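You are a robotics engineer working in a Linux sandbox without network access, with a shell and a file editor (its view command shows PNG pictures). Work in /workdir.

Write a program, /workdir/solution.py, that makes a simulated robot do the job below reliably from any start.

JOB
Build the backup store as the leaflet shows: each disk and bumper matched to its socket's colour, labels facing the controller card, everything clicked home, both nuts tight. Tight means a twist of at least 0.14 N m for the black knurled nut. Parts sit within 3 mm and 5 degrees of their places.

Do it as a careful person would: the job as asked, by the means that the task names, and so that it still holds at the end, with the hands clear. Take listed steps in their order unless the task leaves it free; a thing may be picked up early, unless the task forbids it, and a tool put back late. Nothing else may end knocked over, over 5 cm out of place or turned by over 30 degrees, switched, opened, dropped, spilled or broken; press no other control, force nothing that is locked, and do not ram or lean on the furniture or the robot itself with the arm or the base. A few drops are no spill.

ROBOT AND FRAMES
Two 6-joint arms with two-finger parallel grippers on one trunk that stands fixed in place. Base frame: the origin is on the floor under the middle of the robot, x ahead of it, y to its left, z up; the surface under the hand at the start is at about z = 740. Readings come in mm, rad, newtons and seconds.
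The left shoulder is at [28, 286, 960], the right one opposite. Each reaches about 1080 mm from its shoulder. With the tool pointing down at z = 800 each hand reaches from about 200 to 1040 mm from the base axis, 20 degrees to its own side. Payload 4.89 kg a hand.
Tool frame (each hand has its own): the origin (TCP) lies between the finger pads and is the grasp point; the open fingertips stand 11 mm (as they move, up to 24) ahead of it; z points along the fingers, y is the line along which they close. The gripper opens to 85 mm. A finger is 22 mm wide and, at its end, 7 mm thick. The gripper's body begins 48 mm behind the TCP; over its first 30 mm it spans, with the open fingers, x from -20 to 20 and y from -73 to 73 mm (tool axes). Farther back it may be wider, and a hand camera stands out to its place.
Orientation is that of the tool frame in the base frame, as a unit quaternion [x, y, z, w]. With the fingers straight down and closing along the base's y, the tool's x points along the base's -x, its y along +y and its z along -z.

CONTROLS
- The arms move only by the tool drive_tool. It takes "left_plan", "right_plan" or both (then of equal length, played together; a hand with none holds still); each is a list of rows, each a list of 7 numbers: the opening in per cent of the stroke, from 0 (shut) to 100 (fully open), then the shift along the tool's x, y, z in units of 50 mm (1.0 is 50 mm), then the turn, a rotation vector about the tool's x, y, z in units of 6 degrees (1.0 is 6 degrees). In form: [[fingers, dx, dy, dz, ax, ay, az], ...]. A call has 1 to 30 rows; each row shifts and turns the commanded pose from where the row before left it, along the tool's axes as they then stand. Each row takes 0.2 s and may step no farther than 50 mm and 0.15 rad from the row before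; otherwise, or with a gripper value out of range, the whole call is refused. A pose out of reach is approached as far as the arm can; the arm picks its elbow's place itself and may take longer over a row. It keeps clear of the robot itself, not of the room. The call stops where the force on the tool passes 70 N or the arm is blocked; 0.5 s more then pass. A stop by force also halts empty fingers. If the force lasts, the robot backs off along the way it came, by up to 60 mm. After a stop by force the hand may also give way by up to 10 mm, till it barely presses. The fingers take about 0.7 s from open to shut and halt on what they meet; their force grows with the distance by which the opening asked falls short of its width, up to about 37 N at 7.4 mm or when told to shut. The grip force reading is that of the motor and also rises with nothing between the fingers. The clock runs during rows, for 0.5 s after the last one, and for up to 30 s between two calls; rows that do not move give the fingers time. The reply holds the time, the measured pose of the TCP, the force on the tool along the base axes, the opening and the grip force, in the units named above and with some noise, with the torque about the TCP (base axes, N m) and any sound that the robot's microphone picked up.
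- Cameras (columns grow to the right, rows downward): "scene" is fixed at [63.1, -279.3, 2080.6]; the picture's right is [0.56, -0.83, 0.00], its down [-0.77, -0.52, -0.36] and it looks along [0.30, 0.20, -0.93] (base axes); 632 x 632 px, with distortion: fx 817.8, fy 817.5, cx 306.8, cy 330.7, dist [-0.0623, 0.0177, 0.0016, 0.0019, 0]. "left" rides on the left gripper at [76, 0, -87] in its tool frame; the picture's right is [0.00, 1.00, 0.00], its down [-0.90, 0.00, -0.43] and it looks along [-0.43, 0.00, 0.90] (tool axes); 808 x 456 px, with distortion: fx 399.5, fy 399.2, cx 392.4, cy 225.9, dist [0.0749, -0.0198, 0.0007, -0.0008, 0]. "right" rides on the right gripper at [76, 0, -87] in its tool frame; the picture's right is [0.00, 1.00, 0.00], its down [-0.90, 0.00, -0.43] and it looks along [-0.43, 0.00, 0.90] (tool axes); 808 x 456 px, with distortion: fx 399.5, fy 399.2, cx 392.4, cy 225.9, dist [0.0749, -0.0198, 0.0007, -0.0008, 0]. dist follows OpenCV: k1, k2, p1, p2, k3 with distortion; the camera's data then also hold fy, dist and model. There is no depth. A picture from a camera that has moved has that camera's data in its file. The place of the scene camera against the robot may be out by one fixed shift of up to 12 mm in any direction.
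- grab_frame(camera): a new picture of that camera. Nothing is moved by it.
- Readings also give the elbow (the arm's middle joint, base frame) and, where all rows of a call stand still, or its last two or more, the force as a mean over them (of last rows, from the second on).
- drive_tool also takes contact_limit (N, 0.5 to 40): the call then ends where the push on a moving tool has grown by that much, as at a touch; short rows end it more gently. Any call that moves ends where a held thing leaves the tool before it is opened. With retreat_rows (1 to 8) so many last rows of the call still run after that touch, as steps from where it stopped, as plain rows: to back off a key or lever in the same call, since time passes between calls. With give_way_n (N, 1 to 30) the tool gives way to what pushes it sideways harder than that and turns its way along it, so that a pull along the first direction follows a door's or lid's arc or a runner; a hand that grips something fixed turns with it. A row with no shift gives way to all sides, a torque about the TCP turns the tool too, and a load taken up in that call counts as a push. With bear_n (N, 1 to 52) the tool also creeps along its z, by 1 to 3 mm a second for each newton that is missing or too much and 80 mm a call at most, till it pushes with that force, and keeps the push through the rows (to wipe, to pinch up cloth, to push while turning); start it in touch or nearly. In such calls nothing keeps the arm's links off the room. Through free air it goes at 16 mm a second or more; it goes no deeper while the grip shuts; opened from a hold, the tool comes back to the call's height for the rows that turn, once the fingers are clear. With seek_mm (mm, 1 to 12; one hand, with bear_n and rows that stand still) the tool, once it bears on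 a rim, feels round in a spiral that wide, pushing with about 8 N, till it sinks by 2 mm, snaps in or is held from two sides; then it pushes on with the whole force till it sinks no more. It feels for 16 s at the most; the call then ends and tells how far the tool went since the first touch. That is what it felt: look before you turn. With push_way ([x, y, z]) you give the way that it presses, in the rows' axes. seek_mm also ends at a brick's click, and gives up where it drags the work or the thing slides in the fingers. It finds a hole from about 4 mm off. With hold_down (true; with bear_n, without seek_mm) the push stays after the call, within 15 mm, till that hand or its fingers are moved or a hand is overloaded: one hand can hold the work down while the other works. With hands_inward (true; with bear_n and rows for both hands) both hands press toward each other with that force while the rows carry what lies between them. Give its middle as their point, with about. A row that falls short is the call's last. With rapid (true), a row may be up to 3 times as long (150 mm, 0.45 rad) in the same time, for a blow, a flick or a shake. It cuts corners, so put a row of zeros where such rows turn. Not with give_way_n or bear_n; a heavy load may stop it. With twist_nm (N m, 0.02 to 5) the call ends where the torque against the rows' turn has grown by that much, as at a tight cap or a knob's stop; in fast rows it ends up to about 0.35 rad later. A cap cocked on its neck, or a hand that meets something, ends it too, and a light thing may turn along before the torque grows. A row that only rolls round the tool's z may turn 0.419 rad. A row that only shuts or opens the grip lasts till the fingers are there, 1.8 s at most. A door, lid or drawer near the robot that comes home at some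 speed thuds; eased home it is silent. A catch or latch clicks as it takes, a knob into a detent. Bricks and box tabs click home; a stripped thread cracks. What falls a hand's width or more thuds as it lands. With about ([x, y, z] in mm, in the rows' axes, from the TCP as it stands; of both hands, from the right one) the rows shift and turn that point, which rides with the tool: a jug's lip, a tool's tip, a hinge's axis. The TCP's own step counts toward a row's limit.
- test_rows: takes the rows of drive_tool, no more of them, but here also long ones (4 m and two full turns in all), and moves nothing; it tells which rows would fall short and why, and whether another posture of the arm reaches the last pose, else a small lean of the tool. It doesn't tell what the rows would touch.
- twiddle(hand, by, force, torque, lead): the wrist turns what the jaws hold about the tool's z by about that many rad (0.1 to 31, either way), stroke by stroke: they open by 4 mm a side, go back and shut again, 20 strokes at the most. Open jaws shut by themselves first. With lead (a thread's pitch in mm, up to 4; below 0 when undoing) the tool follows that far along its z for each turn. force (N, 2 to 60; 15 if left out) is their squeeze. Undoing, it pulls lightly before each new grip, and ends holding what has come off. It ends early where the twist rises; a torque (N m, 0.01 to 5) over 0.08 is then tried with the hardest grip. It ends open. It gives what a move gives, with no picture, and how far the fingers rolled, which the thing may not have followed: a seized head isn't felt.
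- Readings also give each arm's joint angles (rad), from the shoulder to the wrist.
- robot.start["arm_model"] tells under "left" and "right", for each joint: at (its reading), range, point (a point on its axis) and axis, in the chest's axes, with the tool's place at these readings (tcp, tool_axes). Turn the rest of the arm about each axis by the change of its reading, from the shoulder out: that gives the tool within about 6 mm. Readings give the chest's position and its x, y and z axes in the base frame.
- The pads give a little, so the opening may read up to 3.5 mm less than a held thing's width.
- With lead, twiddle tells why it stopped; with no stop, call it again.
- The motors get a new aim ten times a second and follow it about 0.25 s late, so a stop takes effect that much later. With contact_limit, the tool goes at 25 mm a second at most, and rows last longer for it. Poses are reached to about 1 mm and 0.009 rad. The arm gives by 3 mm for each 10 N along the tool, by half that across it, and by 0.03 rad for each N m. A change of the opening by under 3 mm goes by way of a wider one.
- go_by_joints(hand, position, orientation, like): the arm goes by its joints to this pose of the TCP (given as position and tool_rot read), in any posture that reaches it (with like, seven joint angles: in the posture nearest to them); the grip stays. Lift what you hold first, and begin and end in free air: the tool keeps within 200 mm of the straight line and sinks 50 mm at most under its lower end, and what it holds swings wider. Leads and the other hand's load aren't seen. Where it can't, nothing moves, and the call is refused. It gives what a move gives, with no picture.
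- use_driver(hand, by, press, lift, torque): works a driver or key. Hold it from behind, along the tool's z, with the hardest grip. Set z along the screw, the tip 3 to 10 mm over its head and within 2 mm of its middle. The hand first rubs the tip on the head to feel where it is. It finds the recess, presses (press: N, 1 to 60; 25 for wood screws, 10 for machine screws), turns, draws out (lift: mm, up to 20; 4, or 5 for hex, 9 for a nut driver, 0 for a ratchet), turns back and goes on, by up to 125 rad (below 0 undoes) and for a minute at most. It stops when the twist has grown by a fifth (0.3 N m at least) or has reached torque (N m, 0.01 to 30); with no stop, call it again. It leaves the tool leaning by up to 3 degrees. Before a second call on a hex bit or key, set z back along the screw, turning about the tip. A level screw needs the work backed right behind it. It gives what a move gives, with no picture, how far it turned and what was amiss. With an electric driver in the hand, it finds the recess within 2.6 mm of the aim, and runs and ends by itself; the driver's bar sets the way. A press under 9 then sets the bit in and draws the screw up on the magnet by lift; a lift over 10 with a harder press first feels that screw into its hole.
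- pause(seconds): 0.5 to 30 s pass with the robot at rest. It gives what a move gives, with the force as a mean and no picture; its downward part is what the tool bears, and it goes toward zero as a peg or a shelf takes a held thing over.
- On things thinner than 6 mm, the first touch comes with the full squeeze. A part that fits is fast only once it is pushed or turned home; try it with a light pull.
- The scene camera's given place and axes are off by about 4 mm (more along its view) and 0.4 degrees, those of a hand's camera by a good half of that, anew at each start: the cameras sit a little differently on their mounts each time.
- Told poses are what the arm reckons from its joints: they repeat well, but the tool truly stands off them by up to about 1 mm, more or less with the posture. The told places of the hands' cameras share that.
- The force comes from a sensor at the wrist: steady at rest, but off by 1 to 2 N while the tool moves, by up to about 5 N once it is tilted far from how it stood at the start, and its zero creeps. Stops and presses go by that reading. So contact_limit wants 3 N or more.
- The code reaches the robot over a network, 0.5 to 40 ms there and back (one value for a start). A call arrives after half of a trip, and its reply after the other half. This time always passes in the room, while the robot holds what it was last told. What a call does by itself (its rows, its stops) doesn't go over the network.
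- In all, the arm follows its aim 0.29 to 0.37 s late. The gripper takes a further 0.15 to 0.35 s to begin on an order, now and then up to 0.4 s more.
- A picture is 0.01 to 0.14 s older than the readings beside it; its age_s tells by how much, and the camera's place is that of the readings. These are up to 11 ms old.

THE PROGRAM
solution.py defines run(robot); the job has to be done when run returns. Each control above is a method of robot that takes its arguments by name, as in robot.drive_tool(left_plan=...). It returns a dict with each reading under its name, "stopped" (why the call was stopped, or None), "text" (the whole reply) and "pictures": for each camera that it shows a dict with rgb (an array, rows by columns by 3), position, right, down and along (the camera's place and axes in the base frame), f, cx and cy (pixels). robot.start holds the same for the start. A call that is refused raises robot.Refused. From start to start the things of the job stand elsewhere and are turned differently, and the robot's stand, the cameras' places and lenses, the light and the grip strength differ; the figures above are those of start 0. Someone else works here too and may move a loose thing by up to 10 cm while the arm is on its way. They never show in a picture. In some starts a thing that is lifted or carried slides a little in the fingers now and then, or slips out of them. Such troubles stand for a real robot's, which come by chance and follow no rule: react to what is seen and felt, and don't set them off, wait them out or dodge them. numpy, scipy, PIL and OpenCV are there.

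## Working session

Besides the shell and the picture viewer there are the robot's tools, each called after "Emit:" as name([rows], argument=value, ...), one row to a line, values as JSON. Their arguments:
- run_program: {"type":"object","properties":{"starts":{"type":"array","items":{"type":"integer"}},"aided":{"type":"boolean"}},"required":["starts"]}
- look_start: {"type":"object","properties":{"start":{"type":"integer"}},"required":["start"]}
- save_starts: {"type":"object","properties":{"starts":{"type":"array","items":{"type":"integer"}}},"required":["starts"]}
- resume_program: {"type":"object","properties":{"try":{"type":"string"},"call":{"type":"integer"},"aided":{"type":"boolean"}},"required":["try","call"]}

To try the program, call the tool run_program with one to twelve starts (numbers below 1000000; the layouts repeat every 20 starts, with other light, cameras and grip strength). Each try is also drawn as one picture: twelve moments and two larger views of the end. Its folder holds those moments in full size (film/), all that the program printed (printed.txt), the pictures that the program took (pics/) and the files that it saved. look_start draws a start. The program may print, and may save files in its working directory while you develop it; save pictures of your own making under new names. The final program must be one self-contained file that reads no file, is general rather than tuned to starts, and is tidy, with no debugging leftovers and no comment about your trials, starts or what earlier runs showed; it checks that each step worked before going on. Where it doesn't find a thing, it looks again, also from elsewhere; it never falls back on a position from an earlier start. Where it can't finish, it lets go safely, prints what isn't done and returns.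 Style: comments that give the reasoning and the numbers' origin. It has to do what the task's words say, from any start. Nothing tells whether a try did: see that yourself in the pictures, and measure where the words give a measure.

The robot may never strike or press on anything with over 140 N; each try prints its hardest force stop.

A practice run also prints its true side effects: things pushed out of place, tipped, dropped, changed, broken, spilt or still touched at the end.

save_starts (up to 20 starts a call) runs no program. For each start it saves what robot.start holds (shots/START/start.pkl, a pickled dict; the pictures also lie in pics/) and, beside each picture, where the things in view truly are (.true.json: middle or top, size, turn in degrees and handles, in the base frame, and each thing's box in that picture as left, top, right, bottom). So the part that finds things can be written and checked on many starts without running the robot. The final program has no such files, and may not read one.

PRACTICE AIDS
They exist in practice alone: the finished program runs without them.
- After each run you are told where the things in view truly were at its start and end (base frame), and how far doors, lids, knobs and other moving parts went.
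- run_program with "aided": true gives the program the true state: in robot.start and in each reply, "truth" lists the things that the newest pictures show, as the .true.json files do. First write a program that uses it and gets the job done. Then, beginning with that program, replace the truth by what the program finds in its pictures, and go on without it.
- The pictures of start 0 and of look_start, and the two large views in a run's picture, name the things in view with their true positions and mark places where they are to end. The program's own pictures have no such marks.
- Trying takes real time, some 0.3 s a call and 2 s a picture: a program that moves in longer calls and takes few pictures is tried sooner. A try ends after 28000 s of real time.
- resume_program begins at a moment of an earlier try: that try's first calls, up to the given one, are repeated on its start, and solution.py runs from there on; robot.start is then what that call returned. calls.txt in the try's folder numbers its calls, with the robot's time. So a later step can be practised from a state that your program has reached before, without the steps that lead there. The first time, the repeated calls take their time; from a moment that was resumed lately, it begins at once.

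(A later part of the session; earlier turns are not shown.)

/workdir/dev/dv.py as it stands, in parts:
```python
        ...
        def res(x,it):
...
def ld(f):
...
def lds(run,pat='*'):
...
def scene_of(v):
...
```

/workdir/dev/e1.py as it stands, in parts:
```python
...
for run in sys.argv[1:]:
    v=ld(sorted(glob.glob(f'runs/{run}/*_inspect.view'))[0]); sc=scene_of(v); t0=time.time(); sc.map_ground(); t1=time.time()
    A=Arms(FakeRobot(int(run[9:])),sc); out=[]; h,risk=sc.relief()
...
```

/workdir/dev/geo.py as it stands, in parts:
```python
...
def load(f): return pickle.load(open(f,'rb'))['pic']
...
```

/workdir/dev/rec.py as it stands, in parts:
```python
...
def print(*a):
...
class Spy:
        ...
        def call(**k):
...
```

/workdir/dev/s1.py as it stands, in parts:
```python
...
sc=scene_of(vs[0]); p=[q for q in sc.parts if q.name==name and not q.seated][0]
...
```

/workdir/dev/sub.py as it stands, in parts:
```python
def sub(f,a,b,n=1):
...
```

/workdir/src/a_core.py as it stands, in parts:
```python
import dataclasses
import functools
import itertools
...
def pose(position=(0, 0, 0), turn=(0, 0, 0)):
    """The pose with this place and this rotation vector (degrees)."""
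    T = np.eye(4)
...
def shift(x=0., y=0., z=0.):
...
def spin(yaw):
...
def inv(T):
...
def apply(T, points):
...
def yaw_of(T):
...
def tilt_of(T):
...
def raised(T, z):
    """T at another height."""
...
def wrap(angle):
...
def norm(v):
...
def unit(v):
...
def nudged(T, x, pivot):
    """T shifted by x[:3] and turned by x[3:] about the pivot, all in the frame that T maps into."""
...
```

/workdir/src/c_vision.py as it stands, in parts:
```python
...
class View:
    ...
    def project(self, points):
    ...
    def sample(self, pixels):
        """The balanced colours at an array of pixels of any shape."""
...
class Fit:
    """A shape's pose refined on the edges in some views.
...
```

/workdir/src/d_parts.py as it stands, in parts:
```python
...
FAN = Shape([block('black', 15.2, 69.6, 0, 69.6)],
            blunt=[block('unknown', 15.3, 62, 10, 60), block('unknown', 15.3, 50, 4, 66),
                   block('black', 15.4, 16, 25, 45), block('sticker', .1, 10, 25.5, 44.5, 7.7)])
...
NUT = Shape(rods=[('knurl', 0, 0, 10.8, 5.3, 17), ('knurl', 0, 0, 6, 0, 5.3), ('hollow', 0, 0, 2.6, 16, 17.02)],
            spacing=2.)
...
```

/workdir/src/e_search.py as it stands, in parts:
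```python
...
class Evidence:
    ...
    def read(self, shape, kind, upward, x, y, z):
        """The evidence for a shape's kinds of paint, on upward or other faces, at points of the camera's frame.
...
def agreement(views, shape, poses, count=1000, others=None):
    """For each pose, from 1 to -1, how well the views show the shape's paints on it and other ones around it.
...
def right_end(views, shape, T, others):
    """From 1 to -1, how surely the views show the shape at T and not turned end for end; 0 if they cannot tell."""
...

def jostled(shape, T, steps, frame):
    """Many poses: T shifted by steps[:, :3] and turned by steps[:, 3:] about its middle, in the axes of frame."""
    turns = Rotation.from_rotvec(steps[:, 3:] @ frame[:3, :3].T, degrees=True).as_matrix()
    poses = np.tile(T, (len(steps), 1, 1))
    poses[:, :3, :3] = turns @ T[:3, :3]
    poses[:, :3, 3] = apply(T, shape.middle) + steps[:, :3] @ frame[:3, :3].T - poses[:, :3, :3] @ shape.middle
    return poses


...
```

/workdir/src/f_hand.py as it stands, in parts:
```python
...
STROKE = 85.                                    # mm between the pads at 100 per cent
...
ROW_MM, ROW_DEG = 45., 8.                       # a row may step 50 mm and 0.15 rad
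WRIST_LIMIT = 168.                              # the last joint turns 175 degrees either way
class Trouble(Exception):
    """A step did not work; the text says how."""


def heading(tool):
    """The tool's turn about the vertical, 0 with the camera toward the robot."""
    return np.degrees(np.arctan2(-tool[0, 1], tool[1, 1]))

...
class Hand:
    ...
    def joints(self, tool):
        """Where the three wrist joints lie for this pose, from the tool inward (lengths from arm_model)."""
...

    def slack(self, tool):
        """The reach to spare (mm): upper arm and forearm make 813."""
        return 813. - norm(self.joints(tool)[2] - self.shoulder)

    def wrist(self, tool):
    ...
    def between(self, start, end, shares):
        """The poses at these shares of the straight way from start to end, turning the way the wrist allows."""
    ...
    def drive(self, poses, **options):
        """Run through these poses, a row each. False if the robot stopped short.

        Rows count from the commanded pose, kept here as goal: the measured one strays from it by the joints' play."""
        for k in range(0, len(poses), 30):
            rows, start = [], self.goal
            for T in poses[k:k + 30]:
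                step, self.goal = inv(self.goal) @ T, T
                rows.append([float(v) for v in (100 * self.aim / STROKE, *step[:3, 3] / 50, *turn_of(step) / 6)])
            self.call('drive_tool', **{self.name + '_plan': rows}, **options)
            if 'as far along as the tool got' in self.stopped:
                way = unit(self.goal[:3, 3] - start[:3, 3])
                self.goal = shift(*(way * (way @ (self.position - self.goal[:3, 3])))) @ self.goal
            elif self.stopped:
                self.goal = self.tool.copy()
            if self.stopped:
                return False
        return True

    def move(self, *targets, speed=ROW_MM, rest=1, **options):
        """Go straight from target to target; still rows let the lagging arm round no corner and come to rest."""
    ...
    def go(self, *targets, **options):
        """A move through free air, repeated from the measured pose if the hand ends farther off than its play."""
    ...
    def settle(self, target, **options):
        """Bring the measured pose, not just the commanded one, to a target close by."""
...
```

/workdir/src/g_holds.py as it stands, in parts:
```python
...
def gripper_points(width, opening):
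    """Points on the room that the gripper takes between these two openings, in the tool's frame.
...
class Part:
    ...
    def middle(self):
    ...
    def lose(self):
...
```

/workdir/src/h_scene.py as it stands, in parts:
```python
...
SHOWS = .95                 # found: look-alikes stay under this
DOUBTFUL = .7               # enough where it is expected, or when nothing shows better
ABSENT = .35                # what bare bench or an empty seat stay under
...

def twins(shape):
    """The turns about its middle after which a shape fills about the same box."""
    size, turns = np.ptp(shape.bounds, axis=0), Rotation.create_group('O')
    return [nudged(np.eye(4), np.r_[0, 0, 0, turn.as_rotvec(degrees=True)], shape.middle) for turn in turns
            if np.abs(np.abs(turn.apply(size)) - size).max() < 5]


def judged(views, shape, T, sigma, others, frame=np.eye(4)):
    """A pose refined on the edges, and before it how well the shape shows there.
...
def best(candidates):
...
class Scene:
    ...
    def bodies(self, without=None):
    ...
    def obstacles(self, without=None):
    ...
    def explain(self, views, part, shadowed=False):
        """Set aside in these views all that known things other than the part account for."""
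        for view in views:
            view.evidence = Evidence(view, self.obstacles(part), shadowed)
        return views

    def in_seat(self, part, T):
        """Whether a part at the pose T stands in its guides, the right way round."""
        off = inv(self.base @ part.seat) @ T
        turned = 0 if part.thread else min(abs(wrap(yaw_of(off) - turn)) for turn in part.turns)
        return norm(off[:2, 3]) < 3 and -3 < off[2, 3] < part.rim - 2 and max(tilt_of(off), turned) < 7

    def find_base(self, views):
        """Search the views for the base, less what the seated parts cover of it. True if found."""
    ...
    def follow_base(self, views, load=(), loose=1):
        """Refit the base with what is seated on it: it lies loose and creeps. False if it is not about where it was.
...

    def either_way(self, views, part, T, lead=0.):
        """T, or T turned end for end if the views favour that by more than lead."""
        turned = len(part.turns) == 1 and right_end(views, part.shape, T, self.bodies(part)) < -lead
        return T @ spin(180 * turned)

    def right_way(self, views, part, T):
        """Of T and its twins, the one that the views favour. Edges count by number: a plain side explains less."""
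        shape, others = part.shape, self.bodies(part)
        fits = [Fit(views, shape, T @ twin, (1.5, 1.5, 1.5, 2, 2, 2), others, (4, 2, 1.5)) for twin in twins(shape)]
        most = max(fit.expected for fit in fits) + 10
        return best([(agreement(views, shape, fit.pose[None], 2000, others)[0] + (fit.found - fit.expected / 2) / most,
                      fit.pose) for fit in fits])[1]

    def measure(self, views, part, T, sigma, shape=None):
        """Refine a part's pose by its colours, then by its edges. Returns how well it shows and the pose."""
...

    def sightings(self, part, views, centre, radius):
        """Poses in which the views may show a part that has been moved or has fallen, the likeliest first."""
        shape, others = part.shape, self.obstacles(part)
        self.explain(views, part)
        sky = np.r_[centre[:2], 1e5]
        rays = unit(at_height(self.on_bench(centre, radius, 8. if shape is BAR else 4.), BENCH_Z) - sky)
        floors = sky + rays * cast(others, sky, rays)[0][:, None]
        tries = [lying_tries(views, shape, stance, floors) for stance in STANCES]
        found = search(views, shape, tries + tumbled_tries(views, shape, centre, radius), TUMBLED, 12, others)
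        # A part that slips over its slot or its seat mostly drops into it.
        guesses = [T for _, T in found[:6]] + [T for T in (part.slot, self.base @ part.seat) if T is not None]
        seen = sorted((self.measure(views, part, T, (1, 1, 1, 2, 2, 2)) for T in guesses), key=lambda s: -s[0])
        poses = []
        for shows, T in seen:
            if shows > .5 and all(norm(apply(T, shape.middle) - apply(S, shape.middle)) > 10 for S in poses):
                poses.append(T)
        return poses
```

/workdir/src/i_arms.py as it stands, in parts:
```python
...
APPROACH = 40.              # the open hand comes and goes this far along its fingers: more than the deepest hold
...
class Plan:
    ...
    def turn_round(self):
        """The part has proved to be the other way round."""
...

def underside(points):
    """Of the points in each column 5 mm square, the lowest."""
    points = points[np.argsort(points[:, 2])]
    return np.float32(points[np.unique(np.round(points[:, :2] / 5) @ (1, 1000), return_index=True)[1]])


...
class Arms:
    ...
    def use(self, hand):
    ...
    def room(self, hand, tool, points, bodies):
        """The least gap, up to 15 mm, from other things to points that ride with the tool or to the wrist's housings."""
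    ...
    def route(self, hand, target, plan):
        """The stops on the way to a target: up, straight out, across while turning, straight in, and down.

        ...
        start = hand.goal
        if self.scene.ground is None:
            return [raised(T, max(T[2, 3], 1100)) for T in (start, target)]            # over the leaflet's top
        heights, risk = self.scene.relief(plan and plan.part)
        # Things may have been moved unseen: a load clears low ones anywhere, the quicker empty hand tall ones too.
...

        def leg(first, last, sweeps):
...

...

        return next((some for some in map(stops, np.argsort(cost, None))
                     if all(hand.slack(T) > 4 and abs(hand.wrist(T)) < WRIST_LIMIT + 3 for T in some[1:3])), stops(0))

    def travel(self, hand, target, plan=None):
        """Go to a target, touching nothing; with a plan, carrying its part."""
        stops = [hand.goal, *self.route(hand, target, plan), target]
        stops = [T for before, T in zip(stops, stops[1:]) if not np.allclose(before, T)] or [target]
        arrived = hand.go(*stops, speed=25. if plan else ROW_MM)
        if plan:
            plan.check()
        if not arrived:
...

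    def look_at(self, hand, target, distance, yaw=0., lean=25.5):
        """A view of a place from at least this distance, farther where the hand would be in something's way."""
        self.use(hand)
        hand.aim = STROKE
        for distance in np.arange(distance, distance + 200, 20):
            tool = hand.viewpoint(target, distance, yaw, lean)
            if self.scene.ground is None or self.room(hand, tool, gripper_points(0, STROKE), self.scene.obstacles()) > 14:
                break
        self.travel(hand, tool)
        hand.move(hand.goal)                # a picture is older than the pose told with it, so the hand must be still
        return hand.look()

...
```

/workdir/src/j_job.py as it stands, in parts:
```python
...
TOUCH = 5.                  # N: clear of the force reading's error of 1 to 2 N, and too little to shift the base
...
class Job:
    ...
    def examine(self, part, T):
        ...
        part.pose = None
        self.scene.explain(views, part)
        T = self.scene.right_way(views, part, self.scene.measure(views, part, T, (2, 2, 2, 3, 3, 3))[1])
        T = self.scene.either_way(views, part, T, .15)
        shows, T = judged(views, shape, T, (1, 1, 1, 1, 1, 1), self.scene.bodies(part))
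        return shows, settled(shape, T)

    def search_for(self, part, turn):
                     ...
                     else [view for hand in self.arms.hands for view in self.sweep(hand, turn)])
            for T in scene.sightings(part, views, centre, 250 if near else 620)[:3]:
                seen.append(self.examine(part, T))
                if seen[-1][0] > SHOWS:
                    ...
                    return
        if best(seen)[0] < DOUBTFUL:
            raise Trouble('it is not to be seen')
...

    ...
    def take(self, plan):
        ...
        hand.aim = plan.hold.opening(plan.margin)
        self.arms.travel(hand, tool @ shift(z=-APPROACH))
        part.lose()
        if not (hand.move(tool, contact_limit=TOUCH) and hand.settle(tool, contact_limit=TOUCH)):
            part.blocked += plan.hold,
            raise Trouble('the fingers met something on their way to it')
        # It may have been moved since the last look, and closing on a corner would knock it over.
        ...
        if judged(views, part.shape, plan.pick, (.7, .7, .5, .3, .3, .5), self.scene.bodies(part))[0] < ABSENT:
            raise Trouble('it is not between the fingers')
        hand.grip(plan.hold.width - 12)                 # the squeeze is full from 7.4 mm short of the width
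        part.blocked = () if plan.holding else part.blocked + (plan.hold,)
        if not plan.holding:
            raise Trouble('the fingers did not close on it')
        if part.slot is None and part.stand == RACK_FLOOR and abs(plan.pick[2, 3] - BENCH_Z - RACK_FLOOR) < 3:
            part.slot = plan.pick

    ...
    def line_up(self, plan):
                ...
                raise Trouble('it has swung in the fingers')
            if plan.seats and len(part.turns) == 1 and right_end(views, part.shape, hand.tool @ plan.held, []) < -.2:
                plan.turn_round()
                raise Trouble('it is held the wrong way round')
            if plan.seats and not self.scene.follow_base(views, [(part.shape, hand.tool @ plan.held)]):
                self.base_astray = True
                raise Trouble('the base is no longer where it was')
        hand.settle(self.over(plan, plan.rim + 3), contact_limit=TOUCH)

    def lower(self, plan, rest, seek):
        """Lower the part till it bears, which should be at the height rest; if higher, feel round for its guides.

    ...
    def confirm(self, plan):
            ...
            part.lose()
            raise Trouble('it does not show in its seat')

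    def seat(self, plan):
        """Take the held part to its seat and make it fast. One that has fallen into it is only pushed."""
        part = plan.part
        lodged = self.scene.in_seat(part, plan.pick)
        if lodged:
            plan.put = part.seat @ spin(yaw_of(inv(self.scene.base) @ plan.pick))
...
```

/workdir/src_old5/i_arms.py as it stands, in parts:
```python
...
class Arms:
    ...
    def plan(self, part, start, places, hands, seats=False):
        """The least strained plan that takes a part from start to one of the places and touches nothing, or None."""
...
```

```bash
cd /workdir; export OMP_NUM_THREADS=1; cp -r src src_old6; cat dev/sub.py; cat > /tmp/e.py <<'E'
exec(open('/workdir/dev/sub.py').read())
sub('a_core','import dataclasses\n','import contextlib\nimport dataclasses\n')
sub('f_hand','''    """A step did not work; the text says how."""
''','''    """A step did not work; the text says how."""


class OutOfReach(Trouble):
    """The arm fell short of a pose."""
''')
sub('f_hand','''    def slack(self, tool):
        """The reach to spare (mm): upper arm and forearm make 813."""
        return 813. - norm(self.joints(tool)[2] - self.shoulder)
''','''    def reach(self, tool):
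        """The reach to spare (mm): upper arm and forearm make 813."""
        return 813. - norm(self.joints(tool)[2] - self.shoulder)

    def slack(self, tool):
        """The same, or less if the wrist or the gripper is near the chest or a shoulder (distances from test_rows)."""
        wrist, body = (tool[..., :3, 3] - back * tool[..., :3, 2] - self.shoulder for back in (242., 100.))
        return np.min([self.reach(tool), norm(wrist) - 280, norm(wrist[..., ::2] + (0, 60)) - 195,
                       norm(body[..., :2]) - 210, norm(body[..., :2] + (0, 2 * self.shoulder[1])) - 295], 0)

    def within_reach(self, tool):
        """A pose, where need be nearer the shoulder."""
        while self.reach(tool) < 12:
            tool = shift(*unit(self.shoulder[:2] - tool[:2, 3]) * 10) @ tool
        return tool
''')
sub('f_hand','''            self.call('drive_tool', **{self.name + '_plan': rows}, **options)
''','''            if 'out of reach' in self.call('drive_tool', **{self.name + '_plan': rows}, **options)['text']:
                self.goal = self.tool.copy()
                raise OutOfReach('the %s arm cannot get there' % self.name)
''')
sub('f_hand','''        return view

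    def viewpoint(self, target, distance, yaw=0., lean=25.5):
        """A viewpoint within reach: where need be, the hand stays nearer its shoulder."""
        tool = viewpoint(target, distance, yaw, lean)
        while self.slack(tool) < 12:
            tool = shift(*unit(self.shoulder[:2] - tool[:2, 3]) * 10) @ tool
        return tool
''','''        return view

    def viewpoint(self, *where):
        return self.within_reach(viewpoint(*where))
''')
sub('i_arms','''def underside(points):''','''def overhead(hand, target):
    """The stops on a way to a target that leads over everything, the leaflet's top and the robot's shoulders too."""
    return [hand.within_reach(raised(T, max(T[2, 3], 1100))) for T in (hand.goal, target)]


def underside(points):''')
sub('i_arms','''            return [raised(T, max(T[2, 3], 1100)) for T in (start, target)]            # over the leaflet's top
''','''            return overhead(hand, target)
''')
sub('i_arms','''        return next((some for some in map(stops, np.argsort(cost, None))
                     if all(hand.slack(T) > 4 and abs(hand.wrist(T)) < WRIST_LIMIT + 3 for T in some[1:3])), stops(0))
''','''        def passable(some):
            poses = np.array(some + hand.between(*some[1:3], (.25, .5, .75)))
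            return hand.slack(poses).min() > 0 and np.abs(hand.wrist(poses)).max() < WRIST_LIMIT + 3

        return next(filter(passable, map(stops, np.argsort(cost, None))), overhead(hand, target))
''')
sub('i_arms','''        stops = [hand.goal, *self.route(hand, target, plan), target]
        stops = [T for before, T in zip(stops, stops[1:]) if not np.allclose(before, T)] or [target]
        arrived = hand.go(*stops, speed=25. if plan else ROW_MM)
        if plan:
''','''        def go(stops):
            stops = [T for before, T in zip([hand.goal] + stops, stops + [target]) if not np.allclose(before, T)]
            return hand.go(*stops or [target], speed=25. if plan else ROW_MM)

        try:
            arrived = go(self.route(hand, target, plan))
        except OutOfReach:
            arrived = go(overhead(hand, target))
        if plan:
''')
sub('i_arms','''        """A view of a place from at least this distance, farther where the hand would be in something's way."""
        self.use(hand)
        hand.aim = STROKE
        for distance in np.arange(distance, distance + 200, 20):
            tool = hand.viewpoint(target, distance, yaw, lean)
            if self.scene.ground is None or self.room(hand, tool, gripper_points(0, STROKE), self.scene.obstacles()) > 14:
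                break
        self.travel(hand, tool)
''','''        """A view of a place; from farther off or at another slant where things or the robot's body are in the way."""
        self.use(hand)
        hand.aim = STROKE
        changes = sorted(itertools.product(range(0, 200, 20), range(-40, 30, 10)), key=lambda c: c[0] + 5 * abs(c[1]))
        for farther, flatter in changes:
            tool = hand.viewpoint(target, distance + farther, yaw, lean + flatter)
            if hand.slack(tool) > 10 and (self.scene.ground is None or
                                          self.room(hand, tool, gripper_points(0, STROKE), self.scene.obstacles()) > 14):
                break
        with contextlib.suppress(OutOfReach):           # a picture from short of there still tells something
            self.travel(hand, tool)
''')
sub('j_job','''        self.arms.travel(hand, tool @ shift(z=-APPROACH))
        part.lose()
        if not (hand.move(tool, contact_limit=TOUCH) and hand.settle(tool, contact_limit=TOUCH)):
            part.blocked += plan.hold,
            raise''','''        part.blocked += plan.hold,                      # till it proves otherwise
        self.arms.travel(hand, tool @ shift(z=-APPROACH))
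        part.lose()
        if not (hand.move(tool, contact_limit=TOUCH) and hand.settle(tool, contact_limit=TOUCH)):
            raise''')
sub('j_job','''            raise Trouble('it is not between the fingers')
''','''            part.blocked = ()
            raise Trouble('it is not between the fingers')
''')
sub('j_job','''        part.blocked = () if plan.holding else part.blocked + (plan.hold,)
        if not plan.holding:
            raise Trouble('the fingers did not close on it')
''','''        if not plan.holding:
            raise Trouble('the fingers did not close on it')
        part.blocked = ()
''')
sub('j_job','''            if plan.seats and len(part.turns) == 1 and right_end(views, part.shape, hand.tool @ plan.held, []) < -.2:
                plan.turn_round()
                raise Trouble('it is held the wrong way round')
            if plan.seats and not self.scene.follow_base(views, [(part.shape, hand.tool @ plan.held)]):
                self.base_astray = True
                raise Trouble('the base is no longer where it was')
''','''            if plan.seats and not self.scene.follow_base(views, [(part.shape, hand.tool @ plan.held)]):
                self.base_astray = True
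                raise Trouble('the base is no longer where it was')
            if plan.seats and self.scene.wrong_end(views, part, hand.tool @ plan.held, .2):
                plan.turn_round()
                raise Trouble('it is held the wrong way round')
''')
sub('h_scene','''    def either_way(self, views, part, T, lead=0.):
        """T, or T turned end for end if the views favour that by more than lead."""
        turned = len(part.turns) == 1 and right_end(views, part.shape, T, self.bodies(part)) < -lead
        return T @ spin(180 * turned)
''','''    def wrong_end(self, views, part, T, lead):
        """Whether the views favour T turned end for end by more than lead."""
        return len(part.turns) == 1 and right_end(views, part.shape, T, self.bodies(part)) < -lead

    def either_way(self, views, part, T, lead=0.):
        return T @ spin(180 * self.wrong_end(views, part, T, lead))
''')
sub('e_search','''def jostled(shape''','''def fan_upright(views, T):
    """The fan's pose with the right edge on top, if a close view shows its sticker: the frame is alike on all four.

    The sticker is 10 x 19 mm and its "12 V" runs downward: the 2 lies just over its middle, a blank just under it."""
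    y, z = np.meshgrid(np.arange(-14, 14.1, .5), np.arange(14, -14.1, -.5))
    hub, sticker = np.stack([0 * y + 7.7, y, z + FAN.middle[2]], -1), np.pad(np.ones((39, 21), np.float32), ((3,), (12,)))
    readings = [(.1, T)]                        # the blank shows some 30 per cent brighter
    for view, turn in itertools.product(views, range(0, 360, 90)):
        S = T @ nudged(np.eye(4), np.r_[0, 0, 0, turn, 0, 0], FAN.middle)
        patch = view.sample(view.project(apply(S, hub))).mean(-1)
        _, likeness, _, (column, row) = cv2.minMaxLoc(cv2.matchTemplate(patch, sticker, cv2.TM_CCOEFF_NORMED))
        line = patch[row:, column + 17:column + 28].mean(1) + 1
        if likeness > .7 and unit(apply(inv(S), view.camera[:3, 3]) - FAN.middle)[0] > .45:
            readings.append((line[23:28].mean() / line[17:22].mean() - 1, S))
    return max(readings, key=lambda reading: reading[0])[1]


def jostled(shape''')
E
python3 /tmp/e.py; cat > dev/b8.py <<'E'
exec(open('/workdir/dev/dv.py').read())
out=pickle.load(open('v/fan.pk','rb')); res={}
y, z = np.meshgrid(np.arange(-14, 14.1, .5), np.arange(14, -14.1, -.5))
hub, sticker = np.stack([0 * y + 7.7, y, z + FAN.middle[2]], -1), np.pad(np.ones((39, 21), np.float32), ((3,), (12,)))
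for run,name,f,T,t in out:
    if t['tilt']>3 or tilt_of(T)>3: continue
    if abs(wrap(yaw_of(T)-t['yaw']))>90: T=T@spin(180)
    v=ld(f); c=unit(apply(inv(T),v.camera[:3,3])-FAN.middle)[0]
    if c<.3: continue
    r=[]
    for turn in range(0,360,90):
        S = T @ nudged(np.eye(4), np.r_[0, 0, 0, turn, 0, 0], FAN.middle)
        patch = v.sample(v.project(apply(S, hub))).mean(-1)
        _, likeness, _, (column, row) = cv2.minMaxLoc(cv2.matchTemplate(patch, sticker, cv2.TM_CCOEFF_NORMED))
        line = patch[row:, column + 17:column + 28].mean(1) + 1
        r.append((likeness,line[23:28].mean() / line[17:22].mean() - 1))
    res.setdefault(name[10:13],[]).append('%.2f:%.2f/%.2f|%.2f'%(c,*r[0],r[1][0]))
for k,x in res.items(): print(k,' '.join(x))
E
python3 dev/b8.py
```

```text
def sub(f,a,b,n=1):
    f='/workdir/src/'+f if '/' not in f else f
    s=open(f).read(); assert s.count(a)>=1,(f,a); assert n!=1 or s.count(a)==1,(f,a,s.count(a)); open(f,'w').write(s.replace(a,b))
ins 0.38:0.94/0.30|0.28 0.38:0.93/0.27|0.28 0.38:0.89/0.47|0.32 0.37:0.93/0.32|0.30 0.39:0.93/0.26|0.29 0.38:0.92/0.31|0.30 0.39:0.92/0.34|0.29 0.37:0.93/0.27|0.31 0.38:0.93/0.21|0.32 0.37:0.93/0.14|0.29 0.38:0.93/0.29|0.29 0.38:0.93/0.29|0.31 0.39:0.92/0.36|0.34 0.38:0.92/0.42|0.35 0.38:0.92/0.45|0.33 0.38:0.93/0.41|0.34 0.38:0.93/0.41|0.34 0.39:0.92/0.38|0.35 0.39:0.91/0.36|0.34 0.38:0.93/0.40|0.32 0.38:0.92/0.42|0.35 0.38:0.92/0.41|0.34 0.38:0.92/0.37|0.34 0.38:0.91/0.35|0.31 0.38:0.92/0.35|0.31
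tak 0.57:0.88/0.56|0.25 0.56:0.90/0.53|0.25 0.55:0.87/0.55|0.24 0.57:0.84/0.63|0.25 0.73:0.16/-0.00|-0.05 0.55:0.91/0.44|0.25 0.56:0.88/0.59|0.26 0.56:0.90/0.46|0.27 0.58:0.86/0.58|0.25 0.56:0.88/0.56|0.25
lin 0.57:0.88/0.58|0.31 0.57:0.90/0.56|0.26 0.57:0.90/0.57|0.32 0.56:0.92/0.55|0.27 0.55:0.83/-0.01|0.26 0.54:0.53/0.00|0.26 0.57:0.71/0.01|0.16 0.57:0.45/-0.06|0.22 0.73:0.92/0.56|0.27 0.73:0.90/0.54|0.27 0.55:0.85/0.08|0.31 0.53:0.94/0.40|0.29 0.56:0.90/0.56|0.30 0.56:0.90/0.59|0.26 0.56:0.90/0.47|0.31 0.55:0.93/0.47|0.27 0.58:0.88/0.61|0.27 0.57:0.88/0.59|0.29 0.56:0.87/0.61|0.31 0.55:0.89/0.62|0.26
con 0.44:0.93/0.33|0.29 0.43:0.93/0.25|0.30 0.42:0.61/-0.03|0.19 0.43:0.63/0.00|0.18 0.46:0.94/0.23|0.29 0.42:0.93/0.14|0.30 0.43:0.93/0.35|0.28 0.42:0.93/0.23|0.30 0.43:0.92/0.40|0.33 0.42:0.93/0.33|0.30
exa 0.62:0.48/-0.30|0.08 0.62:0.55/0.08|0.44 0.60:0.46/-0.30|0.04 0.60:0.46/-0.34|0.03 0.62:0.90/0.54|0.25 0.62:0.89/0.57|0.23Traceback (most recent call last):
  File "/tmp/e.py", line 2, in <module>
    sub('a_core','import dataclasses\n','import contextlib\nimport dataclasses\n')
    ~~~^^^^^^^^^^^^^^^^^^^^^^^^^^^^^^^^^^^^^^^^^^^^^^^^^^^^^^^^^^^^^^^^^^^^^^^^^^^
  File "<string>", line 3, in sub
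FileNotFoundError: [Errno 2] No such file or directory: '/workdir/src/a_core'
```

```bash
cd /workdir; export OMP_NUM_THREADS=1; cat > dev/sub.py <<'E'
def sub(f,a,b,n=1):
    f='/workdir/src/'+f if '/' not in f else f
    f=f if f.endswith('.py') else f+'.py'
    s=open(f).read(); assert s.count(a)>=1,(f,a); assert n!=1 or s.count(a)==1,(f,a,s.count(a)); open(f,'w').write(s.replace(a,b))
E
sed -i 's/likeness > .7 and/likeness > .8 and/; s/FAN.middle)\[0\] > .45/FAN.middle)[0] > .35/' /tmp/e.py; cat >> /tmp/e.py <<'E'
sub('j_job','''        self.scene.explain(views, part)
        T = self.scene.right_way(views, part, self.scene.measure(views, part, T, (2, 2, 2, 3, 3, 3))[1])
        T = self.scene.either_way(views, part, T, .15)
        shows, T =''','''        # From afar a small part's turn is hardly more than a guess, so the search is made again.
        T = next(iter(self.scene.sightings(part, views, apply(T, shape.middle), 30, [T])), T)
        T = self.scene.either_way(views, part, self.scene.right_way(views, part, T), .15)
        shows, T =''')
sub('j_job','''            for T in scene.sightings(part, views, centre, 250 if near else 620)[:3]:
''','''            # A part that slips over its slot or its seat mostly drops into it.
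            guesses = [T for T in (part.slot, scene.base @ part.seat) if T is not None]
            for T in scene.sightings(part, views, centre, 250 if near else 620, guesses)[:3]:
''')
sub('h_scene','''    def sightings(self, part, views, centre, radius):''','''    def sightings(self, part, views, centre, radius, guesses):''')
sub('h_scene','''        # A part that slips over its slot or its seat mostly drops into it.
        guesses = [T for _, T in found[:6]] + [T for T in (part.slot, self.base @ part.seat) if T is not None]
        seen = sorted((self.measure(views, part, T, (1, 1, 1, 2, 2, 2)) for T in guesses), key=lambda s: -s[0])
''','''        guesses = guesses + [T for _, T in found[:6]]
        seen = sorted((self.measure(views, part, T, (1, 1, 1, 2, 2, 2)) for T in guesses), key=lambda s: -s[0])
''')
sub('h_scene','''        return T @ spin(180 * self.wrong_end(views, part, T, lead))
''','''        """T, turned where the part's marks show that it lies another way than its outline tells."""
        T = T @ spin(180 * self.wrong_end(views, part, T, lead))
        return fan_upright(views, T) if part.shape is FAN and lead else T
''')
sub('j_job','''            raise Trouble('it does not show in its seat')
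''','''            raise Trouble('it does not show in its seat')
        if part.shape is FAN:                   # it fits any way round, so its sticker is read
            views = [self.arms.look_at(hand, part.middle, 200, yaw_of(scene.base) + 180, 40)]
            part.pose = scene.either_way(views, part, part.pose, .15)
            if not scene.in_seat(part, part.pose):
                raise Trouble('it stands the wrong way in its seat')
''')
E
python3 /tmp/e.py; cat dev/s1.py; grep -n "sightings" dev/*.py | cut -c1-140
```

```text
"""s1.py run part first_view_no n_views n_examine_start: replay a search + examine offline"""
exec(open('/workdir/dev/dv.py').read())
import time
run,name,a,n=sys.argv[1],sys.argv[2],int(sys.argv[3]),int(sys.argv[4])
vs=[ld(glob.glob(f'runs/{run}/{k:03d}_*.view')[0]) for k in range(a,a+n)]
sc=scene_of(vs[0]); p=[q for q in sc.parts if q.name==name and not q.seated][0]
tr=[t for v in vs for t in v.extra['truth'] if name.split()[0] in t['name'] and name.split()[-1] in t['name'] and 'rack' not in t['name']]
c=np.r_[(p.last if n==4 else sc.base)[:2,3],BENCH_Z]; t0=time.time()
for T in sc.sightings(p,vs,c,250 if n==4 else 620):
    m=apply(T,p.shape.middle); t=min(tr,key=lambda t:norm(t['centre']-m))
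    print('%.2f'%judged(vs,p.shape,T,(1,)*6,sc.bodies(p))[0],m,'tilt %.0f yaw %.0f'%(tilt_of(T),yaw_of(T)),'err',t['centre']-m,t['yaw'],t['tilt'])
print('cpu %.0f'%(time.time()-t0))
dev/rec.py:97:@wrapm(Scene, 'sightings')
dev/s1.py:9:for T in sc.sightings(p,vs,c,250 if n==4 else 620):
```

```bash
cd /workdir; export OMP_NUM_THREADS=1; sed -i 's/250 if n==4 else 620)/250 if n==4 else 620,[])/' dev/s1.py; cat > dev/b9.py <<'E'
exec(open('/workdir/dev/dv.py').read())
import time
k=int(sys.argv[1]); runs=[r for r in sorted(os.listdir('runs')) if r[:3] in ('013','014')][k::2]
for run in runs:
    fs=sorted(glob.glob(f'runs/{run}/*_examine.view'))
    for i in range(0,len(fs),4):
        vs=[ld(f) for f in fs[i:i+4]]; sc=scene_of(vs[0]); name=vs[0].name.split('_')[2].replace('-',' ')
        p=[q for q in sc.parts if q.name==name and not q.seated][0]; T=p.pose; p.pose=None; t0=time.process_time()
        tr=[t for v in vs for t in v.extra['truth'] if name.split()[0] in t['name'] and name.split()[-1] in t['name'] and 'rack' not in t['name'] and 'block' not in t['name']]
        def rep(T):
            s,T=judged(vs,p.shape,T,(1,)*6,sc.bodies(p)); m=apply(T,p.shape.middle)
            t=min(tr,key=lambda t:norm(t['centre']-m)) if tr else None
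            return '%.2f tilt %3.0f'%(s,tilt_of(T))+(' e%4.1f'%norm(t['centre']-m) if t else '')
        sc.explain(vs,p); old=sc.right_way(vs,p,sc.measure(vs,p,T,(2,2,2,3,3,3))[1]); t0=time.process_time()
        T=next(iter(sc.sightings(p,vs,apply(T,p.shape.middle),30,[T])),T)
        T=sc.either_way(vs,p,sc.right_way(vs,p,T),.15)
        print(run[2:3],run[9:],vs[0].name[:3],name,'| old',rep(old),'| new',rep(T),'| true tilt',tr[0]['tilt'] if tr else '-','cpu %.0f'%(time.process_time()-t0),flush=True)
    vs=lds(run,'0[01]*_survey'); sc=scene_of(ld(sorted(glob.glob(f'runs/{run}/*_inspect.view'))[0])); T=sc.parts[3].pose
    if T is not None and not np.allclose(fan_upright(vs[2:],T),T): print(run,'SURVEY FLIP')
print(sc.sightings(sc.parts[-1],vs[:2],np.array([100,900,740.]),30,[]))
E
(python3 dev/b9.py 0 > /tmp/o0 2>&1 &  python3 dev/b9.py 1 > /tmp/o1 2>&1; wait); cat /tmp/o0 /tmp/o1 | cut -c1-150
```

```text
Still running in the background as job /tmp/bash_jobs.1000/6a1b91659d9c (pid 29345).
```

```bash
cat /tmp/o0 /tmp/o1 | cut -c1-150
```

```text
3 20 115 nut | old 1.70 tilt  43 | new 1.71 tilt  43 | true tilt - cpu 10
3 20 129 nut | old 1.34 tilt 117 | new 1.30 tilt 109 | true tilt - cpu 8
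3 20 137 nut | old 1.73 tilt   0 | new 1.36 tilt 119 | true tilt - cpu 8
3 20 153 nut | old 1.41 tilt 119 | new 1.76 tilt   0 | true tilt - cpu 15
3 20 161 nut | old 1.18 tilt  57 | new 1.73 tilt   0 | true tilt - cpu 8
3 20 174 nut | old 1.26 tilt 116 | new 1.30 tilt 114 | true tilt - cpu 7
3 20 182 nut | old 1.75 tilt   0 | new 1.74 tilt   0 | true tilt - cpu 8
3 22 040 fan | old 0.73 tilt   0 e13.6 | new 0.79 tilt   0 e16.4 | true tilt 0 cpu 11
3 22 044 fan | old 0.58 tilt  29 e22.4 | new 1.39 tilt   0 e 0.4 | true tilt 0 cpu 7
3 22 060 fan | old 0.31 tilt 112 e425.9 | new 0.58 tilt  88 e383.6 | true tilt 0 cpu 8
3 22 064 fan | old 0.66 tilt 178 e15.5 | new 0.45 tilt 178 e13.5 | true tilt 0 cpu 9
3 22 068 fan | old 0.31 tilt 102 e430.4 | new 0.63 tilt  90 e388.8 | true tilt 0 cpu 5
3 22 078 fan | old 0.80 tilt   0 e17.1 | new 1.32 tilt 180 e 0.4 | true tilt 0 cpu 11
3 22 082 fan | old -0.18 tilt 123 e255.4 | new -0.18 tilt  64 e252.7 | true tilt 0 cpu 7
3 22 086 fan | old -0.06 tilt 133 e258.7 | new -0.01 tilt 125 e251.6 | true tilt 0 cpu 6
3 22 102 fan | old 0.65 tilt   0 e15.1 | new 1.28 tilt   0 e 0.4 | true tilt 0 cpu 10
3 22 106 fan | old 0.66 tilt  13 e22.9 | new 1.51 tilt   0 e 0.4 | true tilt 0 cpu 7
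3 22 116 fan | old -0.11 tilt 129 e245.0 | new -0.42 tilt 126 e253.9 | true tilt 0 cpu 2
3 22 120 fan | old -0.07 tilt 123 e261.5 | new 0.52 tilt  98 e316.5 | true tilt 0 cpu 6
3 22 124 fan | old -0.17 tilt  76 e275.2 | new -0.49 tilt  35 e260.4 | true tilt 0 cpu 6
3 22 140 fan | old -0.32 tilt 142 e368.9 | new -0.64 tilt  98 e364.7 | true tilt 0 cpu 7
3 22 144 fan | old -0.29 tilt 101 e364.7 | new -0.54 tilt  23 e365.1 | true tilt 0 cpu 9
3 22 148 fan | old 0.46 tilt  90 e426.3 | new 0.15 tilt  64 e398.9 | true tilt 0 cpu 6
3 22 156 fan | old 0.69 tilt   0 e13.4 | new 0.52 tilt 180 e13.4 | true tilt 0 cpu 8
3 22 160 fan | old 0.63 tilt 166 e23.7 | new 1.43 tilt   0 e 0.4 | true tilt 0 cpu 4
3 22 176 fan | old 0.38 tilt  55 e423.7 | new 0.55 tilt  10 e385.8 | true tilt 0 cpu 6
3 22 180 fan | old 0.71 tilt   0 e13.4 | new 0.75 tilt   0 e15.4 | true tilt 0 cpu 5
3 22 184 fan | old 0.23 tilt  77 e427.8 | new 0.08 tilt 107 e429.8 | true tilt 0 cpu 5
3 22 194 fan | old 0.74 tilt   0 e16.0 | new 1.30 tilt 180 e 0.4 | true tilt 0 cpu 10
3 22 210 fan | old 0.74 tilt   1 e16.0 | new 1.24 tilt   0 e 0.4 | true tilt 0 cpu 9
3 22 214 fan | old 0.83 tilt   0 e21.8 | new 1.46 tilt   0 e 0.4 | true tilt 0 cpu 8
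3 22 224 fan | old -0.11 tilt 136 e246.2 | new -0.44 tilt  51 e252.2 | true tilt 0 cpu 6
3 22 228 fan | old -0.03 tilt 117 e267.0 | new -0.46 tilt 125 e252.8 | true tilt 0 cpu 6
3 22 232 fan | old -0.38 tilt  33 e254.1 | new -0.39 tilt  37 e255.6 | true tilt 0 cpu 8
3 22 248 fan | old 0.34 tilt 100 e428.1 | new 0.57 tilt 101 e376.5 | true tilt 0 cpu 6
3 22 252 fan | old 0.19 tilt  72 e420.7 | new 0.74 tilt  64 e385.2 | true tilt 0 cpu 7
3 22 256 fan | old 0.28 tilt  95 e431.1 | new 0.58 tilt  81 e383.6 | true tilt 0 cpu 5
3 22 264 fan | old 0.33 tilt 159 e26.1 | new 1.40 tilt   0 e 0.3 | true tilt 0 cpu 5
3 22 268 fan | old 0.59 tilt  26 e22.9 | new 1.43 tilt   0 e 0.4 | true tilt 0 cpu 5
3 22 284 fan | old 0.39 tilt 102 e426.4 | new 0.63 tilt 104 e380.5 | true tilt 0 cpu 7
3 22 288 fan | old 0.24 tilt 110 e424.1 | new 0.54 tilt  10 e389.7 | true tilt 0 cpu 7
3 22 292 fan | old 0.31 tilt  98 e424.9 | new 0.63 tilt  90 e387.4 | true tilt 0 cpu 7
3 22 300 fan | old 0.73 tilt   1 e16.1 | new 1.22 tilt   0 e 0.4 | true tilt 0 cpu 13
3 22 316 fan | old 0.72 tilt   0 e15.5 | new 1.24 tilt   0 e 0.6 | true tilt 0 cpu 14
3 22 320 fan | old 0.68 tilt  10 e22.9 | new 1.48 tilt   0 e 0.4 | true tilt 0 cpu 8
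3 26 040 fan | old 0.67 tilt 171 e16.1 | new 1.40 tilt 180 e 0.7 | true tilt 0 cpu 7
3 26 044 fan | old 0.66 tilt  31 e23.8 | new 1.52 tilt   0 e 0.5 | true tilt 0 cpu 7
3 26 060 fan | old 0.17 tilt  35 e407.7 | new 0.57 tilt   6 e373.4 | true tilt 0 cpu 10
3 26 064 fan | old 0.26 tilt  62 e424.6 | new 0.28 tilt 127 e420.3 | true tilt 0 cpu 9
3 26 068 fan | old 0.27 tilt  60 e429.1 | new 0.22 tilt  92 e424.8 | true tilt 0 cpu 12
3 26 076 fan | old 0.87 tilt   0 e16.2 | new 0.88 tilt   0 e16.2 | true tilt 0 cpu 8
3 26 080 fan | old -0.19 tilt 122 e250.9 | new -0.61 tilt  49 e253.7 | true tilt 0 cpu 11
3 26 096 fan | old 0.06 tilt  11 e412.3 | new 0.69 tilt 168 e371.8 | true tilt 0 cpu 6
3 26 100 fan | old 0.15 tilt 118 e428.7 | new -0.28 tilt  70 e435.5 | true tilt 0 cpu 7
3 26 104 fan | old 0.82 tilt   0 e14.3 | new 1.27 tilt   0 e 0.5 | true tilt 0 cpu 7
3 26 114 fan | old 0.95 tilt   2 e17.9 | new 0.95 tilt   2 e17.9 | true tilt 0 cpu 10
3 23 033 wall | old 1.52 tilt   0 e 0.9 | new 1.52 tilt   0 e 0.9 | true tilt 0 cpu 8
3 23 043 wall | old 1.55 tilt   0 e 0.9 | new 1.55 tilt   0 e 0.9 | true tilt 0 cpu 8
3 23 053 wall | old 1.51 tilt   0 e 1.2 | new 1.51 tilt   0 e 1.2 | true tilt 0 cpu 9
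3 23 063 wall | old 1.53 tilt   0 e 1.0 | new 1.53 tilt   0 e 1.0 | true tilt 0 cpu 8
3 23 073 wall | old 1.50 tilt   0 e 1.1 | new 1.51 tilt   0 e 1.1 | true tilt 0 cpu 9
3 23 083 wall | old 1.55 tilt   0 e 1.1 | new 1.55 tilt   0 e 1.1 | true tilt 0 cpu 9
3 23 093 wall | old 1.57 tilt   0 e 0.8 | new 1.57 tilt   0 e 0.8 | true tilt 0 cpu 9
3 23 103 wall | old 1.56 tilt   0 e 0.9 | new 1.56 tilt   0 e 0.9 | true tilt 0 cpu 8
3 25 058 filter | old 0.33 tilt  10 e1031.3 | new 0.57 tilt  31 e1017.6 | true tilt 90 cpu 6
3 25 062 filter | old -0.26 tilt 113 e844.0 | new -0.40 tilt 110 e854.1 | true tilt 90 cpu 6
3 25 082 filter | old 0.47 tilt  30 e1020.9 | new 0.57 tilt  41 e1015.3 | true tilt 90 cpu 6
3 25 086 filter | old 0.42 tilt  35 e1021.4 | new 0.59 tilt  25 e1017.4 | true tilt 90 cpu 6
3 25 090 filter | old 0.27 tilt  46 e1025.1 | new 0.50 tilt  59 e1014.5 | true tilt 90 cpu 6
3 25 110 filter | old 0.12 tilt  28 e1021.1 | new 0.50 tilt  61 e1015.0 | true tilt 90 cpu 6
3 25 114 filter | old -0.47 tilt  47 e850.5 | new -0.57 tilt 135 e851.2 | true tilt 90 cpu 6
3 25 122 filter | old -0.42 tilt  51 e1007.3 | new -0.40 tilt  45 e1007.7 | true tilt 90 cpu 2
3 25 138 filter | old 0.06 tilt  20 e1036.5 | new 0.50 tilt  47 e1015.5 | true tilt 90 cpu 6
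3 25 142 filter | old 0.14 tilt   9 e1029.3 | new 0.59 tilt  29 e1022.0 | true tilt 90 cpu 6
3 25 146 filter | old -0.24 tilt 111 e844.1 | new 0.56 tilt  70 e984.0 | true tilt 90 cpu 6
3 25 166 filter | old 0.30 tilt  36 e1019.1 | new 0.51 tilt  58 e1014.2 | true tilt 90 cpu 6
3 25 170 filter | old 0.20 tilt  21 e1024.5 | new 0.59 tilt  37 e1016.9 | true tilt 90 cpu 6
3 25 174 filter | old 0.03 tilt  79 e1020.1 | new 0.58 tilt  32 e1017.3 | true tilt 90 cpu 5
3 25 194 filter | old 0.46 tilt  79 e1015.2 | new 0.57 tilt  69 e1011.3 | true tilt 90 cpu 6
3 25 214 filter | old 0.38 tilt  25 e1020.1 | new 0.58 tilt  37 e1016.9 | true tilt 90 cpu 4
3 25 218 filter | old 0.28 tilt  41 e1035.8 | new 0.58 tilt  44 e1014.1 | true tilt 90 cpu 6
3 25 238 filter | old 0.46 tilt  22 e1017.5 | new 0.66 tilt  28 e1026.8 | true tilt 90 cpu 6
3 25 242 filter | old 0.13 tilt  21 e1027.2 | new 0.57 tilt  44 e1015.0 | true tilt 90 cpu 7
3 28 084 yellow bumper | old 1.85 tilt   1 e 0.7 | new 1.86 tilt   1 e 0.7 | true tilt 0 cpu 6
4 29 047 fan | old 1.52 tilt 180 e 0.6 | new 1.51 tilt   0 e 0.6 | true tilt 0 cpu 5
4 29 117 green bumper | old 1.86 tilt   0 e 0.3 | new 1.86 tilt   0 e 0.3 | true tilt 0 cpu 5
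4 31 036 wall | old 1.57 tilt   4 e20.9 | new 1.54 tilt 160 e12.6 | true tilt 0 cpu 6
4 31 078 fan | old 1.55 tilt   0 e 0.5 | new 1.55 tilt   0 e 0.5 | true tilt 0 cpu 6
4 31 100 fan | old 1.52 tilt 180 e 0.4 | new 1.52 tilt   0 e 0.4 | true tilt 0 cpu 6
4 33 022 backplane | old 1.53 tilt   0 e 1.5 | new 1.53 tilt   0 e 1.5 | true tilt 0 cpu 6
4 35 117 nut | old 1.21 tilt  59 | new 1.73 tilt   0 | true tilt - cpu 9
[]
```

```bash
cd /workdir; export OMP_NUM_THREADS=1; pkill -f dev/b9.py; cat > /tmp/e.py <<'E'
exec(open('/workdir/dev/sub.py').read())
sub('h_scene','''def twins(shape):
    """The turns about its middle after which a shape fills about the same box."""
    size, turns = np.ptp(shape.bounds, axis=0), Rotation.create_group('O')
    return [nudged(np.eye(4), np.r_[0, 0, 0, turn.as_rotvec(degrees=True)], shape.middle) for turn in turns
            if np.abs(np.abs(turn.apply(size)) - size).max() < 5]
''','''def twins(shape, T):
    """The poses that are easily taken for T: those in which the shape fills about the same box.

    The nut is nearly a ball, so that is every way in which it can rest; on collar and rim it leans by 48 degrees."""
    if shape is NUT:
        return [T] + [shift(*apply(T, shape.middle)) @ spin(yaw) @ pose(turn=(0, tilt, 0)) @ shift(*-shape.middle)
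                      for tilt in (0, 48, 90, 180) for yaw in range(0, 360, 24 if tilt % 180 else 360)]
    size, turns = np.ptp(shape.bounds, axis=0), Rotation.create_group('O')
    return [T @ nudged(np.eye(4), np.r_[0, 0, 0, turn.as_rotvec(degrees=True)], shape.middle) for turn in turns
            if np.abs(np.abs(turn.apply(size)) - size).max() < 5]
''')
sub('h_scene','''        """Of T and its twins, the one that the views favour. Edges count by number: a plain side explains less."""
        shape, others = part.shape, self.bodies(part)
        fits = [Fit(views, shape, T @ twin, (1.5, 1.5, 1.5, 2, 2, 2), others, (4, 2, 1.5)) for twin in twins(shape)]
        most = max(fit.expected for fit in fits) + 10
        return best([(agreement(views, shape, fit.pose[None], 2000, others)[0] + (fit.found - fit.expected / 2) / most,
                      fit.pose) for fit in fits])[1]
''','''        """Of T and its twins, the one that the views favour, in doubt the upright one.

        Edges count by number: a plain side explains less."""
        shape, others = part.shape, self.bodies(part)
        fits = [Fit(views, shape, twin, (1.5, 1.5, 1.5, 3, 3, 3), others, (6, 3, 1.5)) for twin in twins(shape, T)]
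        most = max(fit.expected for fit in fits) + 10
        return best([(agreement(views, shape, fit.pose[None], 2000, others)[0] + (fit.found - fit.expected / 2) / most
                      + .02 * fit.pose[2, 2], fit.pose) for fit in fits])[1]
''')
sub('h_scene','''if part.shape is FAN and lead else T''','''if part.shape is FAN else T''')
sub('j_job','''        if best(seen)[0] < DOUBTFUL:''','''        if best(seen)[0] < (DOUBTFUL + SHOWS) / 2:''')
sub('h_scene','''DOUBTFUL = .7               # enough where it is expected, or when nothing shows better''','''DOUBTFUL = .7               # enough where it is expected''')
E
python3 /tmp/e.py; sed -i "s/name=vs\[0\].name.split('_')\[2\].replace('-',' ')/&\n        if not eval(sys.argv[2]): continue/" dev/b9.py; sed -i "s/sc.explain(vs,p); old=.*; t0=time.process_time()/old=T/" dev/b9.py
C="name=='nut' or vs[0].name[:3] in ('078','194','040','047','100') and name=='fan' or 'bumper' in name or 'back' in name"
(timeout 550 python3 dev/b9.py 0 "$C" > /tmp/o0 2>&1 & timeout 550 python3 dev/b9.py 1 "$C" > /tmp/o1 2>&1; wait); cat /tmp/o0 /tmp/o1 | cut -c1-150
```

```text
3 20 115 nut | old 1.70 tilt  43 | new 1.71 tilt  43 | true tilt - cpu 13
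3 20 129 nut | old 1.21 tilt 111 | new 1.74 tilt   0 | true tilt - cpu 11
3 20 137 nut | old 1.28 tilt 114 | new 1.72 tilt   0 | true tilt - cpu 11
3 20 153 nut | old 1.31 tilt 111 | new 1.75 tilt   0 | true tilt - cpu 16
3 20 161 nut | old 1.18 tilt  56 | new 1.73 tilt   0 | true tilt - cpu 10
3 20 174 nut | old 1.11 tilt  57 | new 1.74 tilt   0 | true tilt - cpu 10
3 20 182 nut | old 1.23 tilt 111 | new 1.75 tilt   0 | true tilt - cpu 10
3 22 040 fan | old 0.64 tilt  16 e19.3 | new 0.66 tilt   0 e13.5 | true tilt 0 cpu 13
3 22 078 fan | old 0.60 tilt 175 e22.7 | new 1.30 tilt   0 e 0.4 | true tilt 0 cpu 11
3 22 194 fan | old 0.79 tilt   1 e18.3 | new 1.28 tilt   0 e 0.4 | true tilt 0 cpu 14
3 26 040 fan | old 0.61 tilt  13 e19.4 | new 1.40 tilt   0 e 0.7 | true tilt 0 cpu 9
3 26 100 fan | old -0.29 tilt 109 e435.2 | new -0.29 tilt  71 e435.6 | true tilt 0 cpu 8
4 30 112 nut | old 1.37 tilt 107 | new 1.72 tilt   0 | true tilt - cpu 10
[]
3 28 084 yellow bumper | old 1.82 tilt   1 e 0.7 | new 1.85 tilt   1 e 0.7 | true tilt 0 cpu 10
4 29 047 fan | old 1.53 tilt 180 e 0.6 | new 1.51 tilt   0 e 0.6 | true tilt 0 cpu 8
4 29 117 green bumper | old 1.86 tilt   0 e 0.3 | new 1.86 tilt   0 e 0.3 | true tilt 0 cpu 9
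4 31 078 fan | old 1.55 tilt   0 e 0.5 | new 1.55 tilt   0 e 0.5 | true tilt 0 cpu 8
4 31 100 fan | old 1.53 tilt   0 e 0.4 | new 1.52 tilt   0 e 0.4 | true tilt 0 cpu 10
4 33 022 backplane | old 1.53 tilt   0 e 1.5 | new 1.52 tilt   0 e 1.5 | true tilt 0 cpu 11
4 35 117 nut | old 1.18 tilt  58 | new 1.73 tilt   0 | true tilt - cpu 11
[]
```

```bash
cd /workdir; export OMP_NUM_THREADS=1; cat > dev/b10.py <<'E'
exec(open('/workdir/dev/dv.py').read())
o={}
for run,name,f,T,t in pickle.load(open('v/fan.pk','rb')):
    if t['tilt']>3 or tilt_of(T)>3 or 'lineup' not in name: continue
    if abs(wrap(yaw_of(T)-t['yaw']))>90: T=T@spin(180)
    v=ld(f); sc=scene_of(v); p=sc.parts[3]; B=sc.base; r=[]
    if norm(apply(T,FAN.middle)-t['centre'])>4: continue
    for dy in (0,-1,1):
        sc.base=B@shift(0,dy,0); r.append(right_end([v],FAN,T,sc.bodies(p)))
    side='sticker' if apply(inv(T),v.camera[:3,3])[0]>0 else 'plain'
    near=norm(T[:2,3]-(B@p.seat)[:2,3])<5
    o.setdefault((side,near),[]).append('%s:%s'%(run[9:],'/'.join('%.2f'%x for x in r)) if near else '%.2f'%r[0])
for k,x in o.items(): print(k,' '.join(x[:36]))
E
python3 dev/b10.py
```

```text
('sticker', np.True_) 0:0.60/0.60/0.60 0:0.57/0.57/0.57 2:0.55/0.55/0.55 2:0.62/0.62/0.62 21:0.51/0.52/0.21 21:0.00/0.00/0.00 25:0.37/0.55/0.14 25:0.00/0.00/0.00 28:0.73/0.73/0.73 28:0.61/0.61/0.61 27:0.64/0.64/0.64 30:0.65/0.65/0.65 30:0.47/0.47/0.47 32:0.51/0.51/0.51 32:0.52/0.52/0.52 34:0.63/0.63/0.63 34:0.63/0.63/0.63 35:0.58/0.58/0.58 35:0.57/0.57/0.57
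('plain', np.True_) 20:0.43/0.43/0.43 20:0.51/0.51/0.51 24:0.46/0.46/0.46 24:0.49/0.49/0.49 29:-0.23/-0.39/-0.26 31:0.30/-0.23/0.00 31:0.49/0.49/0.49 31:0.25/-0.21/0.00 31:0.12/-0.12/-0.21 31:0.35/-0.05/0.17 33:0.24/0.10/-0.17 33:0.29/0.13/0.00 33:0.00/0.26/-0.17 33:0.30/0.12/-0.17 33:0.00/0.00/0.00 33:0.27/0.12/-0.17 33:0.00/0.07/-0.31 33:0.36/0.13/0.00 33:0.24/0.21/0.00 33:0.00/0.00/0.00 33:-0.08/-0.23/-0.16
('plain', np.False_) 0.52 0.57 0.35 0.40 0.33 0.40 0.35 0.44 0.37 0.39 0.33 0.41 0.38 0.48 0.35 0.47 0.36 0.49 0.36 0.36 0.35 0.36 0.36 0.47 0.34 0.33 0.32 0.36
```

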